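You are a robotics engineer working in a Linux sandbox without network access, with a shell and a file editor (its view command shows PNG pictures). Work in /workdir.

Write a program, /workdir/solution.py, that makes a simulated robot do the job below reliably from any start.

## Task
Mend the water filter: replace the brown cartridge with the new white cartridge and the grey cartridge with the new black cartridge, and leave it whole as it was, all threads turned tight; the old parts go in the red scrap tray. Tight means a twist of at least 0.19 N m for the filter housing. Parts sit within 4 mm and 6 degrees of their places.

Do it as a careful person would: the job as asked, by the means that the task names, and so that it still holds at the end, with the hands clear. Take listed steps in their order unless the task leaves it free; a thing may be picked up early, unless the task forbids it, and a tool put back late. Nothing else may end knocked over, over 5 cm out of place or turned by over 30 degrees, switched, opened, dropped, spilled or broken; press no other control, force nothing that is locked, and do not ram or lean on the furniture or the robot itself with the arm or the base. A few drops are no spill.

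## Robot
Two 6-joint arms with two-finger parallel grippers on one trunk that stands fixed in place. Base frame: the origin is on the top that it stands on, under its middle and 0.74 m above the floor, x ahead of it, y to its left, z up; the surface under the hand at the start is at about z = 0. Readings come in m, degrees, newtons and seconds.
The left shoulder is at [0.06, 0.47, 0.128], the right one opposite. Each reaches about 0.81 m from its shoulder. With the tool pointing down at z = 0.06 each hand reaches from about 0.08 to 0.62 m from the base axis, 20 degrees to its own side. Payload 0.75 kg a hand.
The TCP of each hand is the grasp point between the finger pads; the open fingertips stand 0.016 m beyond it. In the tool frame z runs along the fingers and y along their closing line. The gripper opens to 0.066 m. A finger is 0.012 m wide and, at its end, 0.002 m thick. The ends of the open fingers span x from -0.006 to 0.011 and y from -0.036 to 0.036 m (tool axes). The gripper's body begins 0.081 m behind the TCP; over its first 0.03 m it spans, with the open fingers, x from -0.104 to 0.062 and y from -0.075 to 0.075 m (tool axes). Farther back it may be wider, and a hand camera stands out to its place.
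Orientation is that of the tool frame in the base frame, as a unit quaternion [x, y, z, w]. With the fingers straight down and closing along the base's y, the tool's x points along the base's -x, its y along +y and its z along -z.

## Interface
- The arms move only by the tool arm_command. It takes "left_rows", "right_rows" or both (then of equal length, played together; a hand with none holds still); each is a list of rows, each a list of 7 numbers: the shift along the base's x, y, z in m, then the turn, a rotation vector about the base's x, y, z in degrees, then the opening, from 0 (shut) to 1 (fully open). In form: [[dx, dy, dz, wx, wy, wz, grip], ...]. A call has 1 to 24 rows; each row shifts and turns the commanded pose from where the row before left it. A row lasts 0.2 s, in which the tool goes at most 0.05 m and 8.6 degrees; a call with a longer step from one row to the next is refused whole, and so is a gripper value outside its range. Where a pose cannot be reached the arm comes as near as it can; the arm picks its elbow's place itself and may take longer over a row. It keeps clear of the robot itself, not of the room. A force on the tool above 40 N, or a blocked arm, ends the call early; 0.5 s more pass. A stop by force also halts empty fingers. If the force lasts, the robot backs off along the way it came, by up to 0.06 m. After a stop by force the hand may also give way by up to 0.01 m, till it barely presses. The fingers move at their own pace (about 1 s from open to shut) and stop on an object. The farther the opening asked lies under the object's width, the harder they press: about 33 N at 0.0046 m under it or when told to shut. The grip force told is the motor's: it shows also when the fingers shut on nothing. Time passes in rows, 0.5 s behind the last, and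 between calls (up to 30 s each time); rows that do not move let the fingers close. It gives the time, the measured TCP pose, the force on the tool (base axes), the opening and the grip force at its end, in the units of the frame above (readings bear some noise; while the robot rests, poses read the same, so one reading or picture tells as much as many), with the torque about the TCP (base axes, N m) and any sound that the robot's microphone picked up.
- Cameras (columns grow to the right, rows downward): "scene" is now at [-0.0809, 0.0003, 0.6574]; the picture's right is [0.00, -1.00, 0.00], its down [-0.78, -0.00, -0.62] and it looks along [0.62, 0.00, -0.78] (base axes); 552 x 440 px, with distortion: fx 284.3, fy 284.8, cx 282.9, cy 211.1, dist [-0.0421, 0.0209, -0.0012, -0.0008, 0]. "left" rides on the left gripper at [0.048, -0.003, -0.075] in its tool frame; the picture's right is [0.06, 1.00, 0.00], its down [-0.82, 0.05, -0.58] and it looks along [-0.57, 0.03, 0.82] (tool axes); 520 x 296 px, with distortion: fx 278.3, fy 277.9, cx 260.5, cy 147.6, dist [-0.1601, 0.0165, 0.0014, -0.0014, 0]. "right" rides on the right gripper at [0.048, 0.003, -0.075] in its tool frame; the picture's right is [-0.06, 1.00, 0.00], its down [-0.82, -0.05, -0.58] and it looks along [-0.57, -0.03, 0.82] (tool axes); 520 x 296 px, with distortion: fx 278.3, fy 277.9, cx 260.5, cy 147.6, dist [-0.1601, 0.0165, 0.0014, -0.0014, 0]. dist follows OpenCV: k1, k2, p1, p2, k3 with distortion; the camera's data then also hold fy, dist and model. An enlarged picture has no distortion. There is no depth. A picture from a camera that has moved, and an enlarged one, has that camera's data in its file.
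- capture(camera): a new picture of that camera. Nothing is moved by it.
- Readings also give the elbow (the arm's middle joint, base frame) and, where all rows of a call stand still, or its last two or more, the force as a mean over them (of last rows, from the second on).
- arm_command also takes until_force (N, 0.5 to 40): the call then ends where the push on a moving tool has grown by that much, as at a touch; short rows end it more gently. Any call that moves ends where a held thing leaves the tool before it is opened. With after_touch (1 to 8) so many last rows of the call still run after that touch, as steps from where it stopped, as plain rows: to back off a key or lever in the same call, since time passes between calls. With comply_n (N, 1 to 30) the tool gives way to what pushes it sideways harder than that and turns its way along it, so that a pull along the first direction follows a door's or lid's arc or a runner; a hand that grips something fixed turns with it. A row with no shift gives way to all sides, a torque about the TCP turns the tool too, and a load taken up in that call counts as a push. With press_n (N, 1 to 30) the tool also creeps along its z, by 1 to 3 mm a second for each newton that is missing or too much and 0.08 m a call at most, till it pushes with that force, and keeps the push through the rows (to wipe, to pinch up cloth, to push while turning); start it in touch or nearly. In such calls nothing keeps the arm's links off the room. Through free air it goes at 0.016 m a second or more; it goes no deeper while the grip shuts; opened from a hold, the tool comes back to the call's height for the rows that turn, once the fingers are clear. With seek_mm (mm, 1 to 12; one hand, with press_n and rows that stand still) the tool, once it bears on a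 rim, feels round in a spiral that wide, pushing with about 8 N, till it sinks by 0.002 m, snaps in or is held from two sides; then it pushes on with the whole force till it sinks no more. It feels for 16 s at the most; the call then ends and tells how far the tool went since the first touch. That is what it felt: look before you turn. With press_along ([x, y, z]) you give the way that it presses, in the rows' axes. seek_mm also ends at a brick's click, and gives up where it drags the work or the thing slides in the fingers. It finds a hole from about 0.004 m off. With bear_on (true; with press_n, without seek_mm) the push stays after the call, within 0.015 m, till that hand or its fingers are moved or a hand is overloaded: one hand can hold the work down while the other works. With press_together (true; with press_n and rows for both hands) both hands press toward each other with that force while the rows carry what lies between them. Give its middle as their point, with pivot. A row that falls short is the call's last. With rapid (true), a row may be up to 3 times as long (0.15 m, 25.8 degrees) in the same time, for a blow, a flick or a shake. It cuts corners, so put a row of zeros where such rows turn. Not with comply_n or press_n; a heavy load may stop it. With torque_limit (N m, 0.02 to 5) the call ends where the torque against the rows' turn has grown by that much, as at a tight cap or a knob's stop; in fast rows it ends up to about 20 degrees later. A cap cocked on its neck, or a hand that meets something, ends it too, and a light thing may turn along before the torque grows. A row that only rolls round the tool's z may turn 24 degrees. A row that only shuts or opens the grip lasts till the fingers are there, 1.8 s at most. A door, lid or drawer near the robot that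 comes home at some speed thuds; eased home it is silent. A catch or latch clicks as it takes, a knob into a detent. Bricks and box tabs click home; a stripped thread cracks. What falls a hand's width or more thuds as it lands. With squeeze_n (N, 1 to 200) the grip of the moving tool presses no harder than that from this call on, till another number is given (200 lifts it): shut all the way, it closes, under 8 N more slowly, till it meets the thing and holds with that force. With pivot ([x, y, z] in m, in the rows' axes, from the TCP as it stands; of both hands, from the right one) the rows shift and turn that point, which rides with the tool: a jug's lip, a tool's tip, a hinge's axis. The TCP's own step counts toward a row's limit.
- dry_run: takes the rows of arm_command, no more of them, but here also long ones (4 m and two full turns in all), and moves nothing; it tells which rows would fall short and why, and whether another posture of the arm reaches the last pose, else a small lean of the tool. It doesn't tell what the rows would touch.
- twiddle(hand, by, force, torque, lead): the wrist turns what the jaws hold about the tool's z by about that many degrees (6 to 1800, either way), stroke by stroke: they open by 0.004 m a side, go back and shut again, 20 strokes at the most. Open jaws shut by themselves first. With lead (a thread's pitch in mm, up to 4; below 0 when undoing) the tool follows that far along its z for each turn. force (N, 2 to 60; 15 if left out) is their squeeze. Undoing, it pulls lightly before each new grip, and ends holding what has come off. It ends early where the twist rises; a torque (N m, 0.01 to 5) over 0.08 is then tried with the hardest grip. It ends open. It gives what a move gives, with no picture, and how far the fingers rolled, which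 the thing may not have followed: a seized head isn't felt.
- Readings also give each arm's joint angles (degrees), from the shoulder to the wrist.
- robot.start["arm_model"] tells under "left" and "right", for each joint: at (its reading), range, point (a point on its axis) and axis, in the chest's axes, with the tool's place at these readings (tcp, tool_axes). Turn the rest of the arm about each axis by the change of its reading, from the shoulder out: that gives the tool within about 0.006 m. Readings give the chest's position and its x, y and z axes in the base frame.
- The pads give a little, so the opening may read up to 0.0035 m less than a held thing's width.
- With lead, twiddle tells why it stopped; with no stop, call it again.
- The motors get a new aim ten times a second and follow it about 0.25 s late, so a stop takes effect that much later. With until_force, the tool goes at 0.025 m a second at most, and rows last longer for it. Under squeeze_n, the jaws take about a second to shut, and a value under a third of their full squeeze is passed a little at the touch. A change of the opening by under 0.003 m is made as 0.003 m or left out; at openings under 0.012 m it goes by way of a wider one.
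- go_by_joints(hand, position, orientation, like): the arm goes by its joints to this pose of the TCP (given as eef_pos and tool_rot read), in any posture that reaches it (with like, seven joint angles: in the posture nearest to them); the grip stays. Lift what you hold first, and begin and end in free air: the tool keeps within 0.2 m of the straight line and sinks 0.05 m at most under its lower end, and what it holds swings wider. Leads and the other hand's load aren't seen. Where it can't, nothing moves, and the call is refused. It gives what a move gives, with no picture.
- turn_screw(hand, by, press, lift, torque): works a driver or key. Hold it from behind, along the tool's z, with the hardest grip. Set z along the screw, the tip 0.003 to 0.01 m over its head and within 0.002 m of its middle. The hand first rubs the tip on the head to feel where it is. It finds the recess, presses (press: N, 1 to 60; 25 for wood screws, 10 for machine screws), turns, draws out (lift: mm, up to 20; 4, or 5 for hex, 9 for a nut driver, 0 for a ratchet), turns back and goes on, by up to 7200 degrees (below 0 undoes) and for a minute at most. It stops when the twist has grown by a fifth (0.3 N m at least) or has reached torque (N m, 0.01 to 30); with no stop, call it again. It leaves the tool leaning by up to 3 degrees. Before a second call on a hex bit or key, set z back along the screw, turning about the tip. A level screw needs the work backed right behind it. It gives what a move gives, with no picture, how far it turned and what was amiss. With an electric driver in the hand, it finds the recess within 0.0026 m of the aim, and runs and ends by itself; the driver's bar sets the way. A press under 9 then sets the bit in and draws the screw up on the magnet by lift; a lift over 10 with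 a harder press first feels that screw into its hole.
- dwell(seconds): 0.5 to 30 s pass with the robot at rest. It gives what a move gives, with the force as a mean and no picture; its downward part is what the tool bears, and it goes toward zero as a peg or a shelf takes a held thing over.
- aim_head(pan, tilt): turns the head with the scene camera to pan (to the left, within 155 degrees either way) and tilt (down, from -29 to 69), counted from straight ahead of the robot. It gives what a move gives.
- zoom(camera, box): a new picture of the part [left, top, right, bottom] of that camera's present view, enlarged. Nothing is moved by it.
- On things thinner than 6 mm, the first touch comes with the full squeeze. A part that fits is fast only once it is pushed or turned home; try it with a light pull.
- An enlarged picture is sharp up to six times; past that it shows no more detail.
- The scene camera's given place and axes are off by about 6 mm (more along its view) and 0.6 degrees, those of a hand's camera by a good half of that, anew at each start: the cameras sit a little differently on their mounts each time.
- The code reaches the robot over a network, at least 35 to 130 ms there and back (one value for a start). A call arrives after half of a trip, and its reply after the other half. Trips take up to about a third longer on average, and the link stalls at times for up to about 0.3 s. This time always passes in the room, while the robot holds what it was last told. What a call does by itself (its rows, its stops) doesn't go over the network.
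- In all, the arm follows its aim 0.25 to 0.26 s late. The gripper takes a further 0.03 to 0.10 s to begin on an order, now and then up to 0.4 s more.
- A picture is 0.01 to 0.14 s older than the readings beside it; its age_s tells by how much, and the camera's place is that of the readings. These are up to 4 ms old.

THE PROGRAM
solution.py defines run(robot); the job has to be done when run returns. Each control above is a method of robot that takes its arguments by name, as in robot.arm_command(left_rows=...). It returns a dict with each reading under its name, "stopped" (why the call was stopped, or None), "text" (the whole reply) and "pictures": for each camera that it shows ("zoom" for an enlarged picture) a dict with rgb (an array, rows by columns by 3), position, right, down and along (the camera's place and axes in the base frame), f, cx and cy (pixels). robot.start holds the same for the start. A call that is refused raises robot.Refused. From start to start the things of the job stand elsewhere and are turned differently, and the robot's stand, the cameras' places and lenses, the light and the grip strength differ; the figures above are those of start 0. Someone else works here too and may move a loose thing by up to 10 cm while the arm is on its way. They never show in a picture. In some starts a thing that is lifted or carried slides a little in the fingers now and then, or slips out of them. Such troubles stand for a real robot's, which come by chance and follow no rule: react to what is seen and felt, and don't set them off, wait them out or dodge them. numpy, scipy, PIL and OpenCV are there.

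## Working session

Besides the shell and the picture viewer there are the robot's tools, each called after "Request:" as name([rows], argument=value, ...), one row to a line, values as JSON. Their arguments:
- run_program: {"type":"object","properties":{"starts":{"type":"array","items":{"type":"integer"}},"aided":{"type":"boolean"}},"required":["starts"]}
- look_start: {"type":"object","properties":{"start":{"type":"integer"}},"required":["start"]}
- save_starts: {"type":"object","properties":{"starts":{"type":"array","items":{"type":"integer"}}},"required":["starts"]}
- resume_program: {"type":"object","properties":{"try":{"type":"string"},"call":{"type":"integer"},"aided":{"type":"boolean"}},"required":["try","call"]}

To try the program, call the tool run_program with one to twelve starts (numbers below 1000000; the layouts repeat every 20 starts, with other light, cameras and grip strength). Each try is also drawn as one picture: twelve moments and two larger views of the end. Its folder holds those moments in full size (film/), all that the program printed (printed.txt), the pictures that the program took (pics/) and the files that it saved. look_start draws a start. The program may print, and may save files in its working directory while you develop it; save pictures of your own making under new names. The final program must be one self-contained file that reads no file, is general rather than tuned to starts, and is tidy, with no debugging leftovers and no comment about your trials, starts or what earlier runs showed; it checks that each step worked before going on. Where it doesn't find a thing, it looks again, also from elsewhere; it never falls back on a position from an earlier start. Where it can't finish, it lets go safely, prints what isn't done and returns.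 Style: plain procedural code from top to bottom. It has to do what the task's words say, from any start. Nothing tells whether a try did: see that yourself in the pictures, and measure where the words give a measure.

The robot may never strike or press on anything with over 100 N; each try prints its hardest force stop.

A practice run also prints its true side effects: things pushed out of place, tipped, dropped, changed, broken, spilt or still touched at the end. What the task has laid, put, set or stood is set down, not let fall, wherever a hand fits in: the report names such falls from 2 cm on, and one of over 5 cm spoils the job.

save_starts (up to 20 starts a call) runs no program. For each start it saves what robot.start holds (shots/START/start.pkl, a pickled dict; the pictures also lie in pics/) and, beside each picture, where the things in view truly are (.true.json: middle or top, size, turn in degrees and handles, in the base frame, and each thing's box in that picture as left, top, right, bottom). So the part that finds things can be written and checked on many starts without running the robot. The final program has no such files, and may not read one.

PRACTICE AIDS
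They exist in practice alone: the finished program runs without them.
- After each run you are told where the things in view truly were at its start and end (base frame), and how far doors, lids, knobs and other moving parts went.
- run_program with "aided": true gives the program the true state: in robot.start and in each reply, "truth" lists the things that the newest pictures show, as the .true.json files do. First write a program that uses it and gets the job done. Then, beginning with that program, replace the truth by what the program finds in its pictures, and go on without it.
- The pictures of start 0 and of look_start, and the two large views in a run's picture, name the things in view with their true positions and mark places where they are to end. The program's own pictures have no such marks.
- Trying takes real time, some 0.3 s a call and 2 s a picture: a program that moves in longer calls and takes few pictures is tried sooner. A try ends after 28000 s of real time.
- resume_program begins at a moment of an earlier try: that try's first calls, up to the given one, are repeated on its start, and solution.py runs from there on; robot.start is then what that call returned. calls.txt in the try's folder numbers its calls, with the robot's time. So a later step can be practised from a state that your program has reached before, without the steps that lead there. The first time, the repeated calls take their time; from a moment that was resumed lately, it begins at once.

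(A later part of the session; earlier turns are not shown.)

```bash
cd /workdir && wc -l src/*.py && cat src/a_base.py
```

```text
  265 src/a_base.py
  285 src/b_see.py
  240 src/c_move.py
  192 src/d_find.py
  630 src/e_job.py
 1612 total
"""Mends the water filter with two arms.

Each thing is modelled by convex pieces. Matching their outlines to the pictures finds the
things and, at the same time, shows how far the cameras and the joint readings are off. The same
pieces keep the hands and their loads clear of everything else.

Poses are 4 x 4 frames, in metres and radians. A thing's frame lies in the middle of its foot.
"""
import cv2
import numpy as np
from numpy.linalg import inv, norm
from scipy.sparse.csgraph import dijkstra
from scipy.spatial.transform import Rotation

HANDS = ('left', 'right')
UP = np.array([0.0, 0.0, 1.0])

state = {}   # the robot, its latest readings and what has been learnt of its errors
things = {}  # name -> kind, what it is on (None while it is lost) and its pose on that


class Trouble(Exception):
    """A step did not work."""


# ------------------------------------------------------------------------------------ frames

def frame(place=(0, 0, 0), turn=(0, 0, 0)):
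    result = np.eye(4)
    result[:3, :3] = cv2.Rodrigues(np.array(turn, float))[0]
    result[:3, 3] = place
    return result


def spin(degrees):
    return frame(turn=(0, 0, np.radians(degrees)))


def about(point, turn, shift=0):
    """A turn about a point, then a shift."""
    result = frame(turn=turn)
    result[:3, 3] = point - result[:3, :3] @ point + shift
    return result


def raised(pose, height):
    return frame((0, 0, height)) @ pose


def apply(pose, points):
    return np.asarray(points) @ pose[..., :3, :3].swapaxes(-1, -2) + pose[..., None, :3, 3]


def difference(start, end):
    """The shift and the rotation vector that lead from one pose to the other."""
    return end[:3, 3] - start[:3, 3], Rotation.from_matrix(end[:3, :3] @ start[:3, :3].T).as_rotvec()


def heading_of(pose):
    """By how many degrees a frame's y axis is turned from the base's."""
    return np.degrees(np.arctan2(-pose[0, 1], pose[1, 1]))


def unit(vectors):
    return vectors / (norm(vectors, axis=-1, keepdims=True) + 1e-12)


def angle(first, second):
    return np.degrees(np.arccos(np.clip((first * second).sum(-1), -1, 1)))


def grid(*values):
    return np.stack(np.meshgrid(*values, indexing='ij'), -1).reshape(-1, len(values))


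def leaning(tilt):
    """A tool frame that points down, leaning by tilt degrees toward +x, and closes along y."""
    return frame(turn=(0, np.radians(180 - tilt), 0))


# ------------------------------------------------------------------------------------ shapes

FACES = np.array([(np.cos(a) * np.cos(b), np.sin(a) * np.cos(b), np.sin(b)) for a, b in
                  np.radians(grid(np.arange(0, 360, 22.5), (-60, -30, 0, 30, 60)))] + [UP, -UP])


def piece(colour, corners):
    """A convex piece; one without a colour only hides things and stands in the way."""
    corners = np.array(corners, float)
    middle = corners.mean(0)
    return {'colour': colour, 'corners': corners, 'bounds': (corners @ FACES.T).max(0),
            'middle': middle, 'radius': norm(corners - middle, axis=1).max()}


def lathe(colour, *rings, x=0.0, y=0.0):
    """A round piece through rings of (height, radius)."""
    turns = np.radians(np.arange(0, 360, 7.5))
    return piece(colour, [(x + r * np.cos(a), y + r * np.sin(a), z) for z, r in rings for a in turns])


def slab(colour, half_x, half_y, zs, corner, fillets):
    """A box with round corners whose lower and upper edges are rounded by the two fillets."""
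    turns = np.radians(np.arange(3.75, 360, 7.5))
    way = np.stack([np.cos(turns), np.sin(turns)], -1)
    core = np.sign(way) * (half_x - corner, half_y - corner)
    levels = [(z + side * fillet * (1 - np.sin(a)), corner - fillet * (1 - np.cos(a)))
              for z, side, fillet in zip(zs, (1, -1), fillets) for a in np.radians((0, 30, 60, 90))]
    return piece(colour, np.unique([(*xy, z) for z, radius in levels for xy in core + way * radius], axis=0))


def block(colour, xs, ys, zs):
    return piece(colour, grid(xs, ys, zs))


def cartridge(body, caps=None):
    ends = [lathe('hole', (z, 0.0078)) for z in (0, 0.12)]
    if caps:
        return ends + [lathe(caps, (0, 0.0222), (0.0063, 0.0232)), lathe(body, (0.0063, 0.0215), (0.1137, 0.0215)),
                       lathe(caps, (0.1137, 0.0232), (0.12, 0.0222))]
    return ends + [lathe(body, (0, 0.0218), (0.002, 0.0226), (0.118, 0.0226), (0.12, 0.0218))]


SOCKETS = (0.07, -0.07)
SHAPES = {
    'filter': [slab('white', 0.0543, 0.1345, (0, 0.03), 0.0046, (0.004, 0.004)),
               lathe('white', (0.03, 0.0109), (0.161, 0.0109)), lathe('white', (0.161, 0.008), (0.171, 0.0076)),
               block(None, (0.04, 0.084), (-0.123, -0.11), (0.03, 0.07)),
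               block(None, (0.071, 0.085), (-0.123, -0.11), (0.07, 0.2)),
               block(None, (0.071, 0.085), (-0.195, -0.11), (0.18, 0.224))]
    + [lathe('blue', (0.0303, 0.038), (0.036, 0.038), y=y) for y in SOCKETS]
    + [lathe('white', (0.036, 0.034), (0.06, 0.034), y=y) for y in SOCKETS],
    'cover': [slab('white', 0.0494, 0.1192, (0, 0.0514), 0.013, (0.008, 0.009)),
              slab('blue', 0.0078, 0.0398, (0.0514, 0.0722), 0.004, (0, 0.0039))],
    'housing': [lathe('blue', (0, 0.0389), (0.0167, 0.0389), (0.026, 0.03)), lathe(None, (0.026, 0.03), (0.1, 0.03)),
                lathe('blue', (0.1002, 0.0301), (0.111, 0.0301), (0.116, 0.027)),
                lathe('blue', (0.116, 0.0196), (0.134, 0.0196))],
    'white': cartridge('white'),
    'black': cartridge(None, 'green'),
    'brown': cartridge('brown'),
    'grey': cartridge('grey'),
    'tray': [block('red', (x * 0.078, x * 0.084), (-0.095, 0.095), (0, 0.039)) for x in (-1, 1)]
    + [block('red', (-0.08, 0.08), (y * 0.093, y * 0.099), (0, 0.039)) for y in (-1, 1)]
    + [block('red', (-0.078, 0.078), (-0.093, 0.093), (0, 0.004))],
    'leaflet': [piece('white', [(x, y, z) for x, z in ((-0.0955, 0), (0.053, 0.266)) for y in (-0.21, 0.21)]),
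                block('white', (-0.09, 0.0965), (-0.208, 0.208), (0, 0.002))],
    'fingers': [piece('black', [(x, side * y, z) for z, xs, ys in ((0.016, (-0.0024, 0.0076), (0.033, 0.035)),
                                                                     (-0.012, (-0.007, 0.0156), (0.033, 0.046)))
                                for x in xs for y in ys]) for side in (-1, 1)],
    'robot': [lathe(None, (0, 0.05), (0.6, 0.05), x=-0.01)]
    + [lathe(None, (0, r), (z, r), x=0.06, y=y) for r, z in ((0.115, 0.04), (0.07, 0.16)) for y in (-0.47, 0.47)],
}
CARTRIDGES = ('white', 'black', 'brown', 'grey')
WIDTH = {'cover': 0.0155, 'housing': 0.039, **dict.fromkeys(CARTRIDGES, 0.0445)}  # where it is held
PINCH = {'cover': 0.067, 'housing': 0.1305, **dict.fromkeys(CARTRIDGES, 0.102)}   # how high it is held

COVER_SEAT = 0.14      # heights of the feet of the parts on the filter
CARTRIDGE_SEAT = 0.036
HOUSING_TIGHT = 0.048
HOUSING_LOOSE = 0.057
THREAD_PITCH = 0.003
TIGHTENING = 0.45      # N m as read, which leaves room for the wrist's friction
TRAY_FLOOR = 0.004


def distance(part, points):
    return (points @ FACES.T - part['bounds']).max(-1)


def skin(kind):
    """Points spread over the surface of a thing."""
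    points = []
    for part in SHAPES[kind]:
        low, high = part['corners'].min(0), part['corners'].max(0)
        inner = grid(*[np.linspace(a, b, 2 + int((b - a) / 0.016)) for a, b in zip(low, high)])
        points += [part['corners'][::3], inner[abs(distance(part, inner) + 0.002) < 0.0035]]
    points = np.vstack(points)
    return points[np.unique(np.round(points / 0.012), axis=0, return_index=True)[1]]


SKIN = {kind: skin(kind) for kind in WIDTH}


# ------------------------------------------------------------------- the arms and their errors

UPPER_ARM, FOREARM, WRIST_TO_TCP = 0.306, 0.3, 0.2

# One vector holds all that is estimated. Its last three parts are taken anew for each look.
MOUNT = {'scene': slice(0, 6), 'left': slice(6, 12), 'right': slice(12, 18)}  # camera on its mount
OFFSETS = {'left': slice(18, 24), 'right': slice(24, 30)}                     # joint readings
SHIFTS = {'left': slice(30, 36), 'right': slice(36, 42)}                      # arm's foot, gripper
FILTER = slice(42, 45)                                                        # x, y and heading
SLACK = {'left': slice(45, 51), 'right': slice(51, 57)}                       # play of the tool
MOVE = slice(57, 63)                                                          # the thing looked at
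LASTING = 45
FIRST_DOUBT = np.r_[[0.005] * 3, [0.008] * 3, ([0.004] * 3 + [0.007] * 3) * 2,
                    [0.015, 0.01, 0.01, 0.04, 0.04, 0.05] * 2, ([0.004] * 3 + [0.0015] * 3) * 2, 0.05, 0.05, 0.2]
DRIFT = np.r_[[0.0] * 18, [0.0004, 0.0004, 0.0004, 0.001, 0.001, 0.001] * 2, [0.0] * 15]
SLACK_DOUBT = np.array(([0.0005] * 3 + [0.003] * 3) * 2)


def joints(hand, tools):
    """A point on each of the six joint axes and their directions, for one tool frame or many."""
    along = tools[..., :3, 2]
    wrist = tools[..., :3, 3] - WRIST_TO_TCP * along
    shoulder = state['shoulder'][hand] + 0 * wrist
    span = norm(wrist - shoulder, axis=-1, keepdims=True)
    line = (wrist - shoulder) / span
    side = unit(np.cross(UP, line))
    cosine = np.clip((UPPER_ARM ** 2 + span ** 2 - FOREARM ** 2) / (2 * UPPER_ARM * span), -1, 1)
    elbow = shoulder + UPPER_ARM * (cosine * line + np.sqrt(1 - cosine ** 2) * np.cross(line, side))
    fore = unit(wrist - elbow)
    return ([shoulder, shoulder, elbow, wrist, wrist, wrist],
            [UP, side, side, fore, unit(np.cross(fore, along)), along])


def skewed(hand, pose, axes, errors):
    """The true tool frame for one that is read; with the errors negated, the other way round."""
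    for point, axis, offset in reversed(list(zip(*axes, errors[OFFSETS[hand]]))):
        pose = about(point, axis * offset) @ pose
    at_foot, at_gripper = errors[SHIFTS[hand]].reshape(2, 3)
    return frame(at_foot) @ pose @ frame(at_gripper)


def reading(hand, reply=None):
    reply = reply or state['reply']
    return frame(reply[hand + '_eef_pos'], Rotation.from_quat(reply[hand + '_tool_rot']).as_rotvec())


def arms_now():
    return {hand: (reading(hand), joints(hand, reading(hand))) for hand in HANDS}


def anchor(on, errors=None, arms=None):
    """The true frame of what a thing is on: the table, the filter or a hand."""
    errors = state['errors'] if errors is None else errors
    if on in HANDS:
        told, axes = arms[on] if arms else (reading(on), joints(on, reading(on)))
        return skewed(on, told, axes, errors) @ frame(*errors[SLACK[on]].reshape(2, 3))
    if on == 'table':
        return np.eye(4)
    x, y, heading = errors[FILTER]
    return frame((x, y, 0), (0, 0, heading))


def place_of(name):
    return anchor(things[name]['on']) @ things[name]['pose']


def note(name, on, place):
    """Records that a thing is on something, at this place in the room."""
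    things[name].update(on=on, pose=inv(anchor(on)) @ place)


def ask(control, **arguments):
    robot = state['robot']
    try:
        reply = getattr(robot, control)(**arguments)
    except robot.Refused as refusal:
        raise Trouble(f'{control} was refused: {refusal}')
    if 'left_eef_pos' in reply:
        state['reply'] = reply
        state['heard'] += ' '.join(line for line in reply['text'].splitlines() if line.startswith('heard'))
    return reply
```

```bash
cd /workdir && cat src/c_move.py
```

```text
# ------------------------------------------------------------------------------------ moving

HOME = {hand: frame((0.28, y, 0.33)) @ leaning(0) for hand, y in zip(HANDS, (0.5, -0.5))}


LONGEST_TURN = np.radians(160)  # in one go, so that its direction is beyond doubt
JOINT_LAG = np.array([0.002, 0.015, 0.004, 0.001, 0.001, 0.001])  # radians


def load_of(hand):
    return next((name for name in things if things[name]['on'] == hand), None)


def gaps(points, skip=()):
    """The distance from each point to the nearest thing that is not held, up to 0.1 m."""
    gap = np.full(len(points), 0.1)
    for name, thing in things.items():
        if name not in skip and thing['on'] and thing['on'] not in HANDS:
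            local = apply(inv(place_of(name)), points)
            for part in SHAPES[thing['kind']]:
                near = np.flatnonzero(norm(local - part['middle'], axis=1) - part['radius'] < gap)
                gap[near] = np.minimum(gap[near], distance(part, local[near]))
    return gap


def hand_points(opening):
    """Points on the fingers and on the gripper's body, in the tool's frame."""
    sections = ((0.016, 0.007, 0.003), (0.002, 0.011, 0.009), (-0.014, 0.016, 0.016), (-0.03, 0.021, 0.022),
                (-0.046, 0.026, 0.028), (-0.062, 0.03, 0.034))
    fingers = [(x * half, side * (opening / 2 + out * thick), z) for z, half, thick in sections
               for x, out, side in grid((-1, 0, 1), (0, 1), (-1, 1))]
    body = grid(np.linspace(-0.104, 0.062, 9), np.linspace(-0.075, 0.075, 7), [-0.081])
    return np.vstack([fingers, body, grid((-0.13, 0.065), (-0.025, 0.025), (-0.11, -0.15)), [(0.055, 0, -0.066)]])


def room(hand, tools, opening, load=None, skip=()):
    """For each tool frame, the least gap of hand, forearm and load to the things and the table."""
    points = hand_points(opening) if load is None else np.vstack([hand_points(opening), load])
    elbow, wrist = joints(hand, tools)[0][2:4]
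    forearm = wrist[:, None] + np.linspace(0, 1, 7)[:, None] * (elbow - wrist)[:, None]
    points = np.concatenate([apply(tools, points), forearm], 1)
    gap = np.minimum(gaps(points.reshape(-1, 3), skip).reshape(points.shape[:2]), points[..., 2])
    gap[:, -7:] -= 0.045
    return gap.min(1)


def strain(hand, tools):
    """How awkward each tool frame is for the arm; infinite where it cannot be reached."""
    points, axes = joints(hand, tools)
    span = norm(points[3] - points[0], axis=-1)
    pitch, swing, roll = angle(axes[3], axes[5]), angle(axes[1], axes[4]), angle(axes[4], tools[..., :3, 1])
    reached = (span > 0.2) & (span < 0.595) & (pitch > 20) & (pitch < 121) & (swing < 80) & (roll < 165)
    cost = (np.maximum(span - 0.54, 0) / 0.035) ** 2 + (roll / 130) ** 2 + (np.maximum(50 - pitch, 0) / 20) ** 2
    return np.where(reached, cost, np.inf)


def crowding(gap):
    return np.where(gap > 0.004, (np.maximum(0.025 - gap, 0) / 0.01) ** 2, np.inf)


def send(hand, steps, expected=(), **options):
    """Plays steps of shift and turn. Gives True if they ended early for an expected reason."""
    rows = []
    for step in steps:
        count = int(max(norm(step[:3]) / 0.049, np.degrees(norm(step[3:])) / 8.5)) + 1
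        rows += [np.r_[step[:3] / count, np.degrees(step[3:]) / count, state['grip'][hand]].tolist()] * count
    for first in range(0, len(rows), 24):
        reply = ask('arm_command', **{hand + '_rows': rows[first:first + 24]}, **options)
        for row in rows[first:first + 24]:
            state['aim'][hand] = frame(turn=np.radians(row[3:6])) @ state['aim'][hand]
        stopped = reply['stopped']
        if stopped or 'out of reach' in reply['text']:
            state['aim'][hand] = reading(hand)
        if stopped and any(words in stopped for words in expected):
            return True
        if stopped:
            raise Trouble(stopped)
    return False


def jacobian(hand, tool):
    points, axes = np.array(joints(hand, tool))
    return np.vstack([np.cross(axes, tool[:3, 3] - points).T, axes.T])


def move(hand, poses, step=0.03, turn_step=7.0, lead=6, **options):
    """Moves the tool through true poses, at most step metres and turn_step degrees a row.

    Friction makes each joint trail its command; where a joint turns back, that lag is added.
    """
    steps, tool, lag = [], reading(hand), state['lag'][hand]
    to_aim = np.eye(6)
    to_aim[3:, 3:] = state['aim'][hand][:3, :3] @ tool[:3, :3].T
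    for pose in poses:
        shift, turn = difference(tool, skewed(hand, pose, joints(hand, pose), -state['errors']))
        count = int(max(norm(shift) / step, np.degrees(norm(turn)) / turn_step)) + 1
        wanted = np.r_[shift, turn] / count
        for _ in range(count):
            slopes, before = jacobian(hand, tool), lag
            lag = np.clip(lag + lead * np.linalg.solve(slopes, wanted), -JOINT_LAG, JOINT_LAG)
            steps.append(to_aim @ wanted + slopes @ (lag - before))
            tool = about(tool[:3, 3], wanted[3:], wanted[:3]) @ tool
    stopped = send(hand, steps, **options)
    shift, turn = difference(reading(hand), tool)
    if 'out of reach' in state['reply']['text'] and max(norm(shift), 0.1 * norm(turn)) > 0.02:
        raise Trouble(f'the {hand} hand falls short')
    short = np.linalg.solve(jacobian(hand, tool), np.r_[shift, turn])
    state['lag'][hand] = np.clip(lag + short, -JOINT_LAG, JOINT_LAG) * (not stopped)
    return stopped


def nudge(hand, shift, turn=(0, 0, 0), **options):
    """Adds a small step to the command, as is needed where the hand may bear on something."""
    tool = anchor(hand)
    return move(hand, [about(tool[:3, 3], turn, shift) @ tool], step=0.0085, lead=0, **options)


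def push_of(hand):
    """The force with which the hand presses down; negative where it pulls."""
    return state['reply'][hand + '_wrist_force'][2]


def gentle_step(hand):
    """A step up that changes the push by about 3 N: the arm is softer the farther it reaches."""
    return UP * (0.0005 + 0.011 * norm((reading(hand)[:3, 3] - state['shoulder'][hand])[:2]) ** 2)


def bear(hand, newtons, until=None):
    """Presses down, or eases off, till the hand bears with this force or a sound is heard."""
    way = np.sign(push_of(hand) - newtons)
    for _ in range(25):
        if way * (push_of(hand) - newtons) < 1 or (until and until in state['heard']):
            break
        if nudge(hand, way * gentle_step(hand), expected=['limit']):
            break
    if not newtons:
        state['lag'][hand] = np.zeros(6)


def settle(hand, pose, within=0.0015, **options):
    """Moves to a pose and works off what the soft joints leave over."""
    for _ in range(10):
        move(hand, [pose], **options)
        shift, turn = difference(anchor(hand), pose)
        if norm(shift) < within and norm(turn) < within / 0.1:
            return


def set_fingers(hand, opening):
    state['grip'][hand] = min(opening / 0.066, 1.0)
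    send(hand, [np.zeros(6)])


def between(start, end):
    shift, turn = difference(start, end)
    count = int(max(norm(shift) / 0.015, norm(turn) / 0.1)) + 2
    return np.array([about(start[:3, 3], turn * share, shift * share) @ start for share in np.linspace(0, 1, count)])


def route(hand, goal):
    """The poses of a short way to the goal that keeps the hand and its load clear."""
    start, name = anchor(hand), load_of(hand)
    load = apply(things[name]['pose'], SKIN[things[name]['kind']]) if name else None
    opening = state['reply'][hand + '_opening']
    ends, random = np.array([start, goal]), np.random.default_rng(0)
    end_gaps = room(hand, ends, opening, load)

    def is_clear(tools, margin):
        away = norm(tools[:, None, :3, 3] - ends[:, :3, 3], axis=-1)
        needed = np.minimum(margin, (end_gaps - 0.003 + 0.15 * away).min(1))
        fine = np.isfinite(strain(hand, tools)) | (away[:, 0] < 0.02)
        fine[fine] = room(hand, tools[fine], opening, load) >= needed[fine]
        return fine

    if norm(difference(start, goal)[1]) < LONGEST_TURN and is_clear(between(start, goal), 0.03).all():
        return [goal]
    nodes = [raised(end, height) for end in ends for height in (0.02, 0.05, 0.09, 0.14)]
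    for end in ends[random.integers(0, 2, 500)]:
        place = end[:3, 3] + random.normal(0, 0.1, 3) + random.uniform() * (ends[:, :3, 3].mean(0) - end[:3, 3])
        outward = place - state['shoulder'][hand]
        turn = np.degrees(np.arctan2(outward[1], outward[0])) - heading_of(end)
        node = spin(turn + random.uniform(-40, 40) if random.uniform() < 0.5 else 0) @ end
        node[:3, 3] = place
        nodes.append(node)
    nodes = np.array(nodes)
    nodes = np.concatenate([ends, nodes[is_clear(nodes, 0.025)][:200]])
    turns = np.arccos(np.clip((np.einsum('aij,bij->ab', nodes[:, :3, :3], nodes[:, :3, :3]) - 1) / 2, -1, 1))
    for margin in (0.025, 0.012):
        lengths = norm(nodes[:, None, :3, 3] - nodes[:, :3, 3], axis=-1) + 0.08 * turns + 0.04
        lengths[turns > LONGEST_TURN] = 0
        proven = set()
        for _ in range(500):
            before = dijkstra(lengths, indices=0, return_predecessors=True)[1]
            if before[1] < 0:
                break
            way = [1]
            while way[0]:
                way.insert(0, before[way[0]])
            for a, b in zip(way, way[1:]):
                if (a, b) not in proven and not is_clear(between(nodes[a], nodes[b]), margin).all():
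                    lengths[a, b] = lengths[b, a] = 0
                    break
                proven.add((a, b))
            else:
                return nodes[way[1:]]
    raise Trouble(f'the {hand} hand finds no clear way')


def travel(hand, goal, within=0.005):
    for pose in route(hand, goal):
        settle(hand, pose, within)


def go_home(hand):
    if norm(reading(hand)[:3, 3] - HOME[hand][:3, 3]) > 0.04:
        travel(hand, HOME[hand], 0.02)
    if state['grip'][hand] < 1:
        set_fingers(hand, 0.066)


def lower(hand, pose):
    """Goes down toward a pose in small steps till the load bears. Gives the height left over."""
    heights, forces, asked = [], [], []
    for _ in range(40):
        shift, turn = difference(anchor(hand), pose)
        heights.append(-shift[2])
        forces.append(push_of(hand))
        sunk = -np.diff(heights)
        behind = (asked - sunk)[1:]  # the first step only takes up the joints' play
        held_up = (behind[-8:].sum() > (0.012 if forces[-1] > 7 else 0.026)
                   or (behind[-3:].sum() > 0.0065 and heights[-1] < 0.006))
        pushed = len(asked) >= 2 and sunk[-1] < asked[-1] / 2 and forces[-1] > max(min(forces[1:]), 3) + 9
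        if held_up or pushed or heights[-1] < -0.02:
            break
        asked.append(np.clip(heights[-1] / 3, 0.003, 0.008))
        gain = 0.6 if len(heights) < 2 or sunk[-1] > 0.0015 else 0
        nudge(hand, np.r_[gain * shift[:2], -asked[-1]], gain * turn)
    return heights[-1]
```

```bash
cd /workdir && cat src/d_find.py
```

```text
# ----------------------------------------------------------------------------- finding things

TABLE = ((-0.1, 0.72), (-0.72, 0.72))  # the stretch in x and y that is searched


def rest_poses(kind, lying):
    """The ways in which a thing can rest on the table."""
    if not lying:
        headings = {'cover': range(0, 180, 6), 'tray': range(0, 180, 8), 'leaflet': range(-30, 31, 4)}
        return [spin(heading) for heading in headings.get(kind, [0])]
    if kind in CARTRIDGES:
        return [spin(heading) @ frame((-0.06, 0, 0.022), (0, np.pi / 2, 0)) for heading in range(0, 180, 10)]
    if kind == 'housing':
        return [spin(heading) @ frame((-0.067, 0, 0.0405), (0, np.pi / 2 + 0.094, 0)) for heading in range(0, 360, 10)]
    return []


def candidates(view, name, rests, stretch):
    """The few poses on the table at which a thing's outline fits a picture best."""
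    back, tile, found = inv(eye(view)), 0.06, []
    parts = SHAPES[things[name]['kind']]
    height = UP * apply(rests[0], [part['middle'] for part in parts])[:, 2].mean()
    colour = [part['colour'] for part in parts if part['colour']][-1]
    to_colour = cv2.distanceTransform((~looks(view['rgb'], colour)).astype(np.uint8), cv2.DIST_L2, 3)
    offsets = grid(*[(np.arange(10) - 4.5) * tile / 10] * 2, [0])
    for middle in grid(*[np.arange(low + tile / 2, high + tile / 2, tile) for low, high in stretch], [0]):
        seen = apply(back, np.vstack([middle, middle + offsets]) + height)
        spots = pixels(view, seen)
        column, row = np.clip(spots[0], 0, np.array(to_colour.shape[::-1]) - 1).astype(int)
        away = to_colour[row, column] + norm(spots[0] - (column, row))
        if seen[0, 2] < 0.05 or away > 0.1 * view['f'][0] / seen[0, 2]:
            continue
        for rest in rests:
            pose = frame(middle) @ rest
            scores = shift_scores(view, outline(view, {name: back @ pose}, [name]), spots[1:] - spots[0])
            found.append((scores.max(), middle + offsets[scores.argmax()] + height, rest))
    best = []
    for score, middle, rest in sorted(found, key=lambda entry: -entry[0]):
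        if score < 0.3 or len(best) == 5:
            break
        if all(norm(middle - other) > 0.03 for other, _ in best) and gaps(middle[None], [name, 'tray'])[0] > 0.005:
            best.append((middle, frame(middle * (1, 1, 0)) @ rest))
    return [pose for _, pose in best]


def try_pose(camera, name, on, place):
    """Whether a closer look finds the thing at this place; if so, it is recorded there."""
    before = dict(things[name])
    note(name, on, place)
    parts = SHAPES[things[name]['kind']]
    corners = apply(place, np.vstack([part['corners'] for part in parts]))
    half = 0.03 + 1.3 * norm(corners - corners.mean(0), axis=1).max()
    if fit([enlarge(camera, corners.mean(0), half)], name, 0.012, strict=True) == 'seen':
        return True
    things[name] = before
    return False


def search(view, name, fallen=False):
    """Looks for a thing all over a picture: standing on the table or else fallen over."""
    for lying in (False, True)[:1 + fallen]:
        rests = rest_poses(things[name]['kind'], lying)
        for pose in candidates(view, name, rests, TABLE) if rests else []:
            if try_pose(view['camera'], name, 'table', pose):
                return True
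    return False


def look_in_seat(name):
    """Fits a part that is loose on the filter to an enlarged picture. If it is gone, it counts as lost."""
    if fit([enlarge('scene', place_of(name)[:3, 3] + 0.05 * UP, 0.15)], name, 0.01) == 'gone':
        things[name]['on'] = None


def seat_poses(kind):
    """The ways in which a loose part can rest in its seat: upright, or leaning on the neck."""
    leans = {'cover': [], 'housing': [(0.0045, -0.0025, 21), (0.002, 0, 10)]}.get(kind, [(0, 0.007, 18), (0, 0.0035, 9)])
    return [np.eye(4)] + [spin(heading) @ frame((out, 0, up), (0, np.radians(tilt), 0))
                          for out, up, tilt in leans for heading in range(0, 360, 15)]


def is_in_seat(name):
    """Whether a lost part is in its seat, if no other part is."""
    if name not in state['seat']:
        return False
    seat = anchor('filter') @ state['seat'][name]
    middle = apply(seat, [(0, 0, 0.06)])
    if things[name]['kind'] in CARTRIDGES and gaps(middle)[0] < 0:
        return False
    view = enlarge('scene', middle[0], 0.15)
    shifts = grid(*[np.arange(-12, 13, 2)] * 2)
    poses = sorted(seat @ np.array(seat_poses(things[name]['kind'])), key=lambda pose: -shift_scores(
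        view, outline(view, {name: inv(eye(view)) @ pose}, [name]), shifts).max())
    return any(try_pose('scene', name, 'socket', pose) for pose in poses[:3] + [seat])


def survey():
    """Checks in a new picture that all loose things are where they were. Gives those that are not."""
    view = take('scene')
    gone = [name for name in things if things[name]['on'] == 'table' and name != 'robot'
            and not is_in_place(view, name)]
    for name in gone:
        things[name]['on'] = None
    for name in gone:
        search(view, name)
    return gone


def is_in_place(view, name):
    before = place_of(name)
    return fit([view], name) != 'gone' and norm(place_of(name)[:3, 3] - before[:3, 3]) < 0.02


def viewpoints(hand, target, count):
    """Well spread tool frames from which the hand's camera sees a point, clear of the fingers."""
    tools = np.array([frame((x, y, z)) @ spin(heading) @ leaning(tilt) for x, y, z, heading, tilt in
                      grid(target[0] + np.arange(-0.2, 0.11, 0.05), target[1] + np.arange(-0.2, 0.21, 0.05),
                           (0.28, 0.33), range(-150, 151, 20), (0, 15, 30))])
    seen = np.array([apply(inv(tool @ state['camera'][hand]), [target])[0] for tool in tools])
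    slope = seen[:, :2] / seen[:, 2:]
    tools = tools[(abs(slope[:, 0]) < 0.25) & (slope[:, 1] > -0.35) & (slope[:, 1] < -0.05) & (strain(hand, tools) < 2)]
    tools = tools[room(hand, tools, 0.066) > 0.045]
    traits = np.hstack([tools[:, :3, 3] / 0.15, tools[:, :3, 1], tools[:, :3, 2] * 2])
    chosen = [int(strain(hand, tools).argmin())] if len(tools) else []
    while 0 < len(chosen) < count:
        chosen.append(int(norm(traits[:, None] - traits[chosen], axis=-1).min(1).argmax()))
    return sorted(tools[chosen], key=lambda tool: tool[0, 1])


def look_from(hand, tool):
    travel(hand, tool, 0.02)
    ask('dwell', seconds=0.5)
    return take(hand)


def locate(name):
    """Makes sure that a thing's place is known, looking with the hands too if need be."""
    if things[name]['on']:
        return
    view = take('scene')
    if is_in_seat(name) or search(view, name, fallen=True):
        return
    for x, y in grid((0.12, -0.12), (0.1, -0.1, 0.3, -0.3)):
        target = anchor('filter')[:3, 3] + (x, y, 0.06)
        hand = 'left' if target[1] > 0 else 'right'
        found = any(search(look_from(hand, tool), name, fallen=True) for tool in viewpoints(hand, target, 1))
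        go_home(hand)
        if found:
            return
    raise Trouble(f'the {name} is not to be found')


def find_filter():
    """Finds the filter by its cover, and then fits all of it."""
    view = take('scene')
    rests = [spin(heading) @ frame((0, 0, COVER_SEAT)) for heading in range(-36, 37, 6)]
    for pose in candidates(view, 'cover', rests, ((0.15, 0.57), (-0.36, 0.36))):
        state['errors'][FILTER] = pose[0, 3], pose[1, 3], np.arctan2(pose[1, 0], pose[0, 0])
        for name in ('filter', 'cover', 'left housing', 'right housing'):
            things[name]['on'] = 'filter'
        if fit([enlarge('scene', pose[:3, 3] - 0.03 * UP, 0.19)], 'filter', 0.02) == 'seen':
            return
        for name in ('filter', 'cover', 'left housing', 'right housing'):
            things[name]['on'] = None
    raise Trouble('the filter is not to be found')


def find_fingers(hand):
    """Learns from the open fingertips how the hand's camera sits."""
    things['fingers'] = {'kind': 'fingers', 'on': hand, 'pose': np.eye(4)}
    take(hand)
    view = enlarge(hand, apply(anchor(hand), [(0, 0, 0.012)])[0], 0.06)
    for forward in (0, 0.005, -0.005, 0.01, -0.01, 0):
        state['errors'][MOUNT[hand]][2] = forward
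        if fit([view], 'fingers', 0.012, strict=True) == 'seen':
            break
    del things['fingers']


def calibrate(hand):
    """Learns the arm's errors from views of the filter. Where they disagree, it doubts anew."""
    for count in (5, 6, 7):
        seen = 0
        for tool in viewpoints(hand, anchor('filter')[:3, 3] + 0.13 * UP, count):
            seen += fit([look_from(hand, tool)], 'filter', 0.015 if seen > 1 else 0.045) == 'seen'
        go_home(hand)
        if seen >= 4:
            return
        state['doubt'] += np.diag((FIRST_DOUBT / 2) ** 2)
        find_fingers(hand)
    raise Trouble(f'the {hand} hand does not make out the filter')
```

```bash
cd /workdir && sed -n 1,330p src/e_job.py
```

```text
# ------------------------------------------------------------------------ picking and placing

TILTS = range(0, 61, 5)


def grips(kind):
    """The tool frames, in a thing's own frame, with which it can be held, and their tilts."""
    return [(tilt, frame((0, 0, PINCH[kind])) @ spin(heading) @ leaning(tilt) @ frame((-0.003, 0, -0.008)))
            for tilt in TILTS for heading in ((90, -90) if kind == 'cover' else (0,))]


def symmetries(kind):
    """The turns that leave a thing as it is."""
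    turns = [np.eye(4)] if kind == 'cover' else [spin(heading) for heading in range(0, 360, 15)]
    if kind in CARTRIDGES:
        turns += [frame((0, 0, 0.12), (np.pi, 0, 0)) @ turn for turn in turns]
    return np.array(turns)


def lift_height(kind, on):
    """How far a thing has to rise to be free of its seat."""
    if on == 'table':
        return 0.05
    return {'cover': 0.06, 'housing': 0.118}.get(kind, 0.04)


def righted(name, on, pose):
    """The pose from which a thing is lifted: in a socket, it is first stood upright."""
    if on == 'table':
        return pose
    seat = anchor('filter') @ state['seat'][name]
    return seat @ spin(heading_of(inv(seat) @ pose))


def best_pose(hand, name, grip, poses, on, costs=0.0):
    """Of these poses of a thing, and their turns, the one at which this grip suits the hand best."""
    kind = things[name]['kind']
    turns = symmetries(kind)
    costs = np.repeat(np.zeros(len(poses)) + costs, len(turns))
    poses, upright = [(np.reshape(some, (-1, 1, 4, 4)) @ turns).reshape(-1, 4, 4)
                      for some in (poses, [righted(name, on, pose) for pose in poses])]
    stages = np.array([poses] + [raised(upright, lift_height(kind, on) * share) for share in (0.5, 1)]) @ grip
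    costs = costs + strain(hand, stages).max(0) + 30 * (poses @ grip)[:, 2, 1] ** 2
    order = np.argsort(costs)[:min(np.isfinite(costs).sum(), 60)]
    if not len(order):
        return np.inf, None
    gap = room(hand, stages[:, order].reshape(-1, 4, 4), open_for(kind), skip=[name]).reshape(3, -1).min(0)
    costs = costs[order] + crowding(gap)
    return costs.min(), poses[order[costs.argmin()]]


def open_for(kind):
    return 0.036 if kind == 'cover' else 0.066


def free_spots(name):
    """Poses on bare, visible table for a thing to stand at, and how cramped each is."""
    view, cell = state['bare view'], 0.005
    cells = grid(*[np.arange(low, high, cell) for low, high in TABLE], [0])
    shape = (len(np.arange(*TABLE[0], cell)), -1)
    tones = tone(colours(view, pixels(view, apply(inv(eye(view)), cells)).reshape(*shape, 2)))
    wood = np.nanmedian(tones[(norm(cells - (0.3, 0, 0), axis=1) < 0.35).reshape(shape)], 0)
    bare = norm((tones - wood) * (1, 0.7, 0.3), axis=-1) < 0.2
    bare = cv2.medianBlur(np.pad(bare, 1).astype(np.uint8), 3)
    margin = cv2.distanceTransform(bare, cv2.DIST_L2, 3)[1:-1, 1:-1] * cell
    kind = things[name]['kind']
    poses = np.array([frame((x, y, 0)) @ spin(heading) for x, y, heading in
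                      grid(np.arange(0.1, 0.57, 0.03), np.arange(-0.6, 0.61, 0.03),
                           range(0, 360, 30) if kind == 'cover' else [0])])
    feet = apply(poses, SKIN[kind][SKIN[kind][:, 2] < 0.003] + 0.02 * UP)
    index = np.clip(((feet[..., :2] - np.array(TABLE)[:, 0]) / cell).astype(int), 0, np.array(margin.shape) - 1)
    free = margin[index[..., 0], index[..., 1]].min(1)
    poses, feet, free = poses[free > 0.02], feet[free > 0.02], free[free > 0.02]
    gap = gaps(feet.reshape(-1, 3), [name]).reshape(feet.shape[:2]).min(1)
    costs = (np.maximum(0.05 - free, 0) / 0.03) ** 2 + (np.maximum(0.09 - gap, 0) / 0.03) ** 2
    return poses[gap > 0.035], costs[gap > 0.035]


def destinations(name, where):
    """The poses that will do for a thing, their costs, and what it is then on."""
    if where == 'tray':
        spots = grid((-0.03, 0, 0.03), (-0.045, 0, 0.045), [TRAY_FLOOR])
        poses = np.array([place_of('tray') @ frame(spot) for spot in spots])
        gap = gaps(poses[:, :3, 3] + 0.02 * UP, [name, 'tray'])
        costs = 20 * abs(spots[:, 0]) + 2 * (spots[:, 1] == 0) + 100 * np.maximum(0.06 - gap, 0)
        return poses[gap > 0.035], costs[gap > 0.035], 'table'
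    if where == 'table':
        poses, costs = free_spots(name)
        in_the_middle = np.maximum(0.3 - abs(poses[:, 1, 3]), 0) / 0.1
        return poses, costs + in_the_middle + 2 * norm(poses[:, :2, 3] - place_of(name)[:2, 3], axis=1), 'table'
    return [anchor('filter') @ state['seat'][name]], np.zeros(1), 'socket'


def plan(name, where):
    """Chooses the hand and the grip. Where no grip will do at both ends, also gives the grip
    with which the thing is to be taken on from the table."""
    kind, on = things[name]['kind'], things[name]['on']
    poses, costs, then_on = destinations(name, where)
    options = []
    for hand in HANDS:
        for tilt, grip in grips(kind):
            picking, pose = best_pose(hand, name, grip, [place_of(name)], on)
            placing = best_pose(hand, name, grip, poses, then_on, costs)[0]
            options.append({'hand': hand, 'grip': grip, 'pose': pose, 'picking': picking + (tilt / 30) ** 2,
                            'placing': placing + (tilt / 30) ** 2})
    direct = min(options, key=lambda option: option['picking'] + option['placing'])
    first, second = [min(options, key=lambda option: option[key]) for key in ('picking', 'placing')]
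    if not np.isfinite(first['picking'] + second['placing']):
        raise Trouble(f'no hand can move the {name}')
    if direct['picking'] + direct['placing'] < first['picking'] + second['placing'] + 7:
        return direct, None
    return first, second


def drawn_back(hand, tool, far):
    """A tool frame drawn back along the fingers, leaning outward where the arm's reach needs it."""
    leans = np.linspace(0, 8 * far, 11)
    side = joints(hand, tool)[1][1]
    tools = np.array([about(tool[:3, 3], -side * lean) @ tool @ frame((0, 0, -far)) for lean in leans])
    return tools[(np.maximum(strain(hand, tools), 2) + 10 * leans).argmin()]


def approach(hand, name, grip):
    """Brings the open fingers round a thing, looking at it again on the way."""
    set_fingers(hand, open_for(things[name]['kind']))
    travel(hand, drawn_back(hand, place_of(name) @ grip, 0.065))
    for far in (0.028, 0.0):
        before = place_of(name)
        found = fit([take(hand)], name, 0.02 if far else 0.0, known=not far)
        if found != 'seen' and fit([take('scene')], name, known=True) == 'gone' and found == 'gone':
            things[name]['on'] = None
            raise Trouble(f'the {name} is not where it was')
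        things[name]['pose'] = things[name]['pose'] @ turn_back(before, place_of(name), things[name]['kind'])
        if norm(difference(before, place_of(name))[0]) > 0.008:
            settle(hand, drawn_back(hand, place_of(name) @ grip, 0.065), 0.003)
        settle(hand, drawn_back(hand, place_of(name) @ grip, far), 0.003 if far else 0.002, step=0.012, turn_step=4)


def turn_back(before, after, kind):
    """Undoes any turn of a round thing about its own axis, which no picture can tell."""
    turn = inv(after) @ before
    return np.eye(4) if kind == 'cover' else spin(np.degrees(np.arctan2(turn[1, 0], turn[0, 0])))


def is_holding(hand, name):
    return abs(state['reply'][hand + '_opening'] - WIDTH[things[name]['kind']]) < 0.006


def grasp(hand, name):
    """Shuts the fingers. If they land on the wider part below a knob, tries again higher up."""
    kind = things[name]['kind']
    for _ in range(3):
        set_fingers(hand, 0)
        if is_holding(hand, name):
            return
        if kind != 'housing' or state['reply'][hand + '_opening'] < WIDTH[kind]:
            break
        set_fingers(hand, open_for(kind))
        nudge(hand, 0.004 * UP)
    raise Trouble(f'the {hand} hand has no hold of the {name}')


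def inspect(hand, name):
    """Measures how a held thing sits in the fingers, between which it may have slid or swung."""
    if not is_holding(hand, name):
        raise Trouble(f'the {name} has slipped')
    views = [take(hand), enlarge('scene', apply(place_of(name), [(0, 0, 0.04)])[0], 0.15)]
    before = things[name]['pose']
    for swing in np.radians((0, 15, -15, 30, -30)):
        things[name]['pose'] = frame(turn=(0, swing, 0)) @ before
        if fit(views, name, 0.012, strict=True) == 'seen':
            return
    things[name]['pose'] = before
    fit(views, name, 0.012)


def slide(hand, name, base, height):
    """Takes a held thing straight up or down, to some height over a pose."""
    tool = base @ inv(things[name]['pose'])
    now = anchor(hand)[2, 3] - tool[2, 3]
    for stage in np.linspace(now, height, int(abs(height - now) / 0.03) + 2)[1:]:
        settle(hand, raised(tool, stage), 0.002, step=0.008)


def comes_up(hand, name, newtons):
    """Pulls at a held thing, step by step and with this force at most, till it rises."""
    height = place_of(name)[2, 3]
    for _ in range(24):
        stopped = nudge(hand, gentle_step(hand) * (2 if push_of(hand) > -10 else 1), expected=['limit'])
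        if place_of(name)[2, 3] > height + 0.008:
            return True
        if stopped or push_of(hand) < -newtons:
            break
    return False


def is_threaded(name):
    return things[name]['kind'] == 'housing' and things[name]['fast'] and things[name]['on'] != 'table'


def pick(hand, name, pose, grip):
    """Takes a thing from the table or its seat and lifts it clear."""
    kind, on = things[name]['kind'], things[name]['on']
    note(name, on, pose)
    approach(hand, name, grip)
    start = righted(name, on, place_of(name))
    if is_threaded(name):
        twist_off(hand, name, grip)
    else:
        grasp(hand, name)
        note(name, hand, place_of(name))
        if norm(difference(place_of(name), start)[1]) > 0.08:
            settle(hand, raised(start, 0.004) @ inv(things[name]['pose']), 0.004, step=0.005, turn_step=2)
        if not comes_up(hand, name, 25 if kind == 'housing' else 36):
            things[name]['fast'] = True
            release(hand, name, on)
            raise Trouble(f'the {name} does not come up')
    things[name]['fast'] = False
    slide(hand, name, start, lift_height(kind, on))
    inspect(hand, name)


def release(hand, name, on):
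    """Lets go of a thing that bears on something, and draws the hand back."""
    bear(hand, 0)
    note(name, on, place_of(name))
    set_fingers(hand, open_for(things[name]['kind']))
    back_off(hand)


def back_off(hand):
    tool = anchor(hand)
    move(hand, [drawn_back(hand, tool, far) for far in (0.015, 0.03, 0.05)], step=0.012, turn_step=4)
    settle(hand, drawn_back(hand, tool, 0.05), 0.006)


def carry(hand, name, where, onward=None):
    """Carries a held thing to above a place that is free, and gives that place."""
    for _ in range(4):
        poses, costs, on = destinations(name, 'table' if onward else where)
        if onward:
            poses, costs = free_spots(name)
            tools = poses[:, None] @ symmetries(things[name]['kind']) @ onward['grip']
            costs = costs + strain(onward['hand'], raised(tools, 0.05)).min(1)
        cost, goal = best_pose(hand, name, inv(things[name]['pose']), poses, on, costs)
        if not np.isfinite(cost):
            raise Trouble(f'the {hand} hand cannot reach a place for the {name}')
        travel(hand, raised(goal, lift_height(things[name]['kind'], on)) @ inv(things[name]['pose']), 0.003)
        if on != 'table' or not survey():
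            return goal, on
    raise Trouble(f'the place for the {name} keeps changing')


def set_down(hand, name, goal):
    inspect(hand, name)
    slide(hand, name, goal, 0.02)
    if lower(hand, goal @ inv(things[name]['pose'])) > 0.01:
        raise Trouble(f'something is under the {name}')
    place = place_of(name)
    release(hand, name, 'table')
    note(name, 'table', frame((place - goal)[:3, 3] * (1, 1, 0)) @ goal)


def seat(hand, name, goal):
    """Puts a held part in its seat on the filter, feeling for the way in where it has to."""
    kind = things[name]['kind']
    near = {'cover': 0.028, 'housing': 0.02}.get(kind, 0.036)
    inspect(hand, name)
    settle(hand, raised(goal, lift_height(kind, 'socket')) @ inv(things[name]['pose']))
    for _ in range(4):
        inspect(hand, name)
        slide(hand, name, goal, near)
        inspect(hand, name)
        settle(hand, raised(goal, near) @ inv(things[name]['pose']))
        state['heard'] = ''
        left = lower(hand, goal @ inv(things[name]['pose']))
        if left > (0.0015 if kind == 'housing' else 0.004):
            send(hand, [np.zeros(6)] * 2, expected=['sank', 'felt', 'gave up', 'snap'],
                 press_n=5 if kind in CARTRIDGES else 8, seek_mm=6, press_along=[0, 0, -1])
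        if kind == 'cover' and place_of(name)[2, 3] < goal[2, 3] + 0.005:
            bear(hand, 35, until='snap')
            bear(hand, 0)
        inspect(hand, name)
        left = place_of(name)[2, 3] - goal[2, 3]
        if 'snap' in state['heard'] if kind == 'cover' else -0.004 < left < 0.002 + 0.003 * (kind in CARTRIDGES):
            if kind == 'housing':
                turn_hand(hand, inv(things[name]['pose']), -23)
            release(hand, name, 'socket')
            things[name]['fast'] = kind not in CARTRIDGES and 'pop' not in state['heard']
            return note(name, 'socket', goal)
        bear(hand, 0)
        slide(hand, name, goal, near)
    raise Trouble(f'the {name} does not go into its seat')


def put(hand, name, where, onward=None):
    goal, on = carry(hand, name, where, onward)
    (set_down if on == 'table' else seat)(hand, name, goal)
    go_home(hand)


def is_at(name, where):
    kind, on = things[name]['kind'], things[name]['on']
    if where == 'tray':
        middle = apply(inv(place_of('tray')) @ place_of(name), [(0, 0, 0.06)])[0]
        return on == 'table' and (abs(middle[:2]) < (0.07, 0.085)).all()
    if where == 'table':
        return on == 'table'
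    if on != 'socket' or (kind == 'cover' and not things[name]['fast']):
        return on == 'filter'
    look_in_seat(name)
    locate(name)
    shift, turn = difference(state['seat'][name], things[name]['pose'])
    return things[name]['on'] == 'socket' and norm(shift[:2]) < 0.004 and shift[2] < 0.003 and norm(turn[:2]) < 0.07


def bring(name, where):
    """Brings a thing to the table, the tray or its seat, by way of the table if no hand reaches both."""
    for _ in range(4):
        survey()
        state['bare view'] = state['views']['scene']
        for needed in [name] + ['tray'] * (where == 'tray'):
            locate(needed)
        if is_at(name, where):
            return
        if is_threaded(name):
            unscrew(name)
        option, onward = plan(name, where)
        go_home(HANDS[option['hand'] == 'left'])
        pick(option['hand'], name, option['pose'], option['grip'])
```

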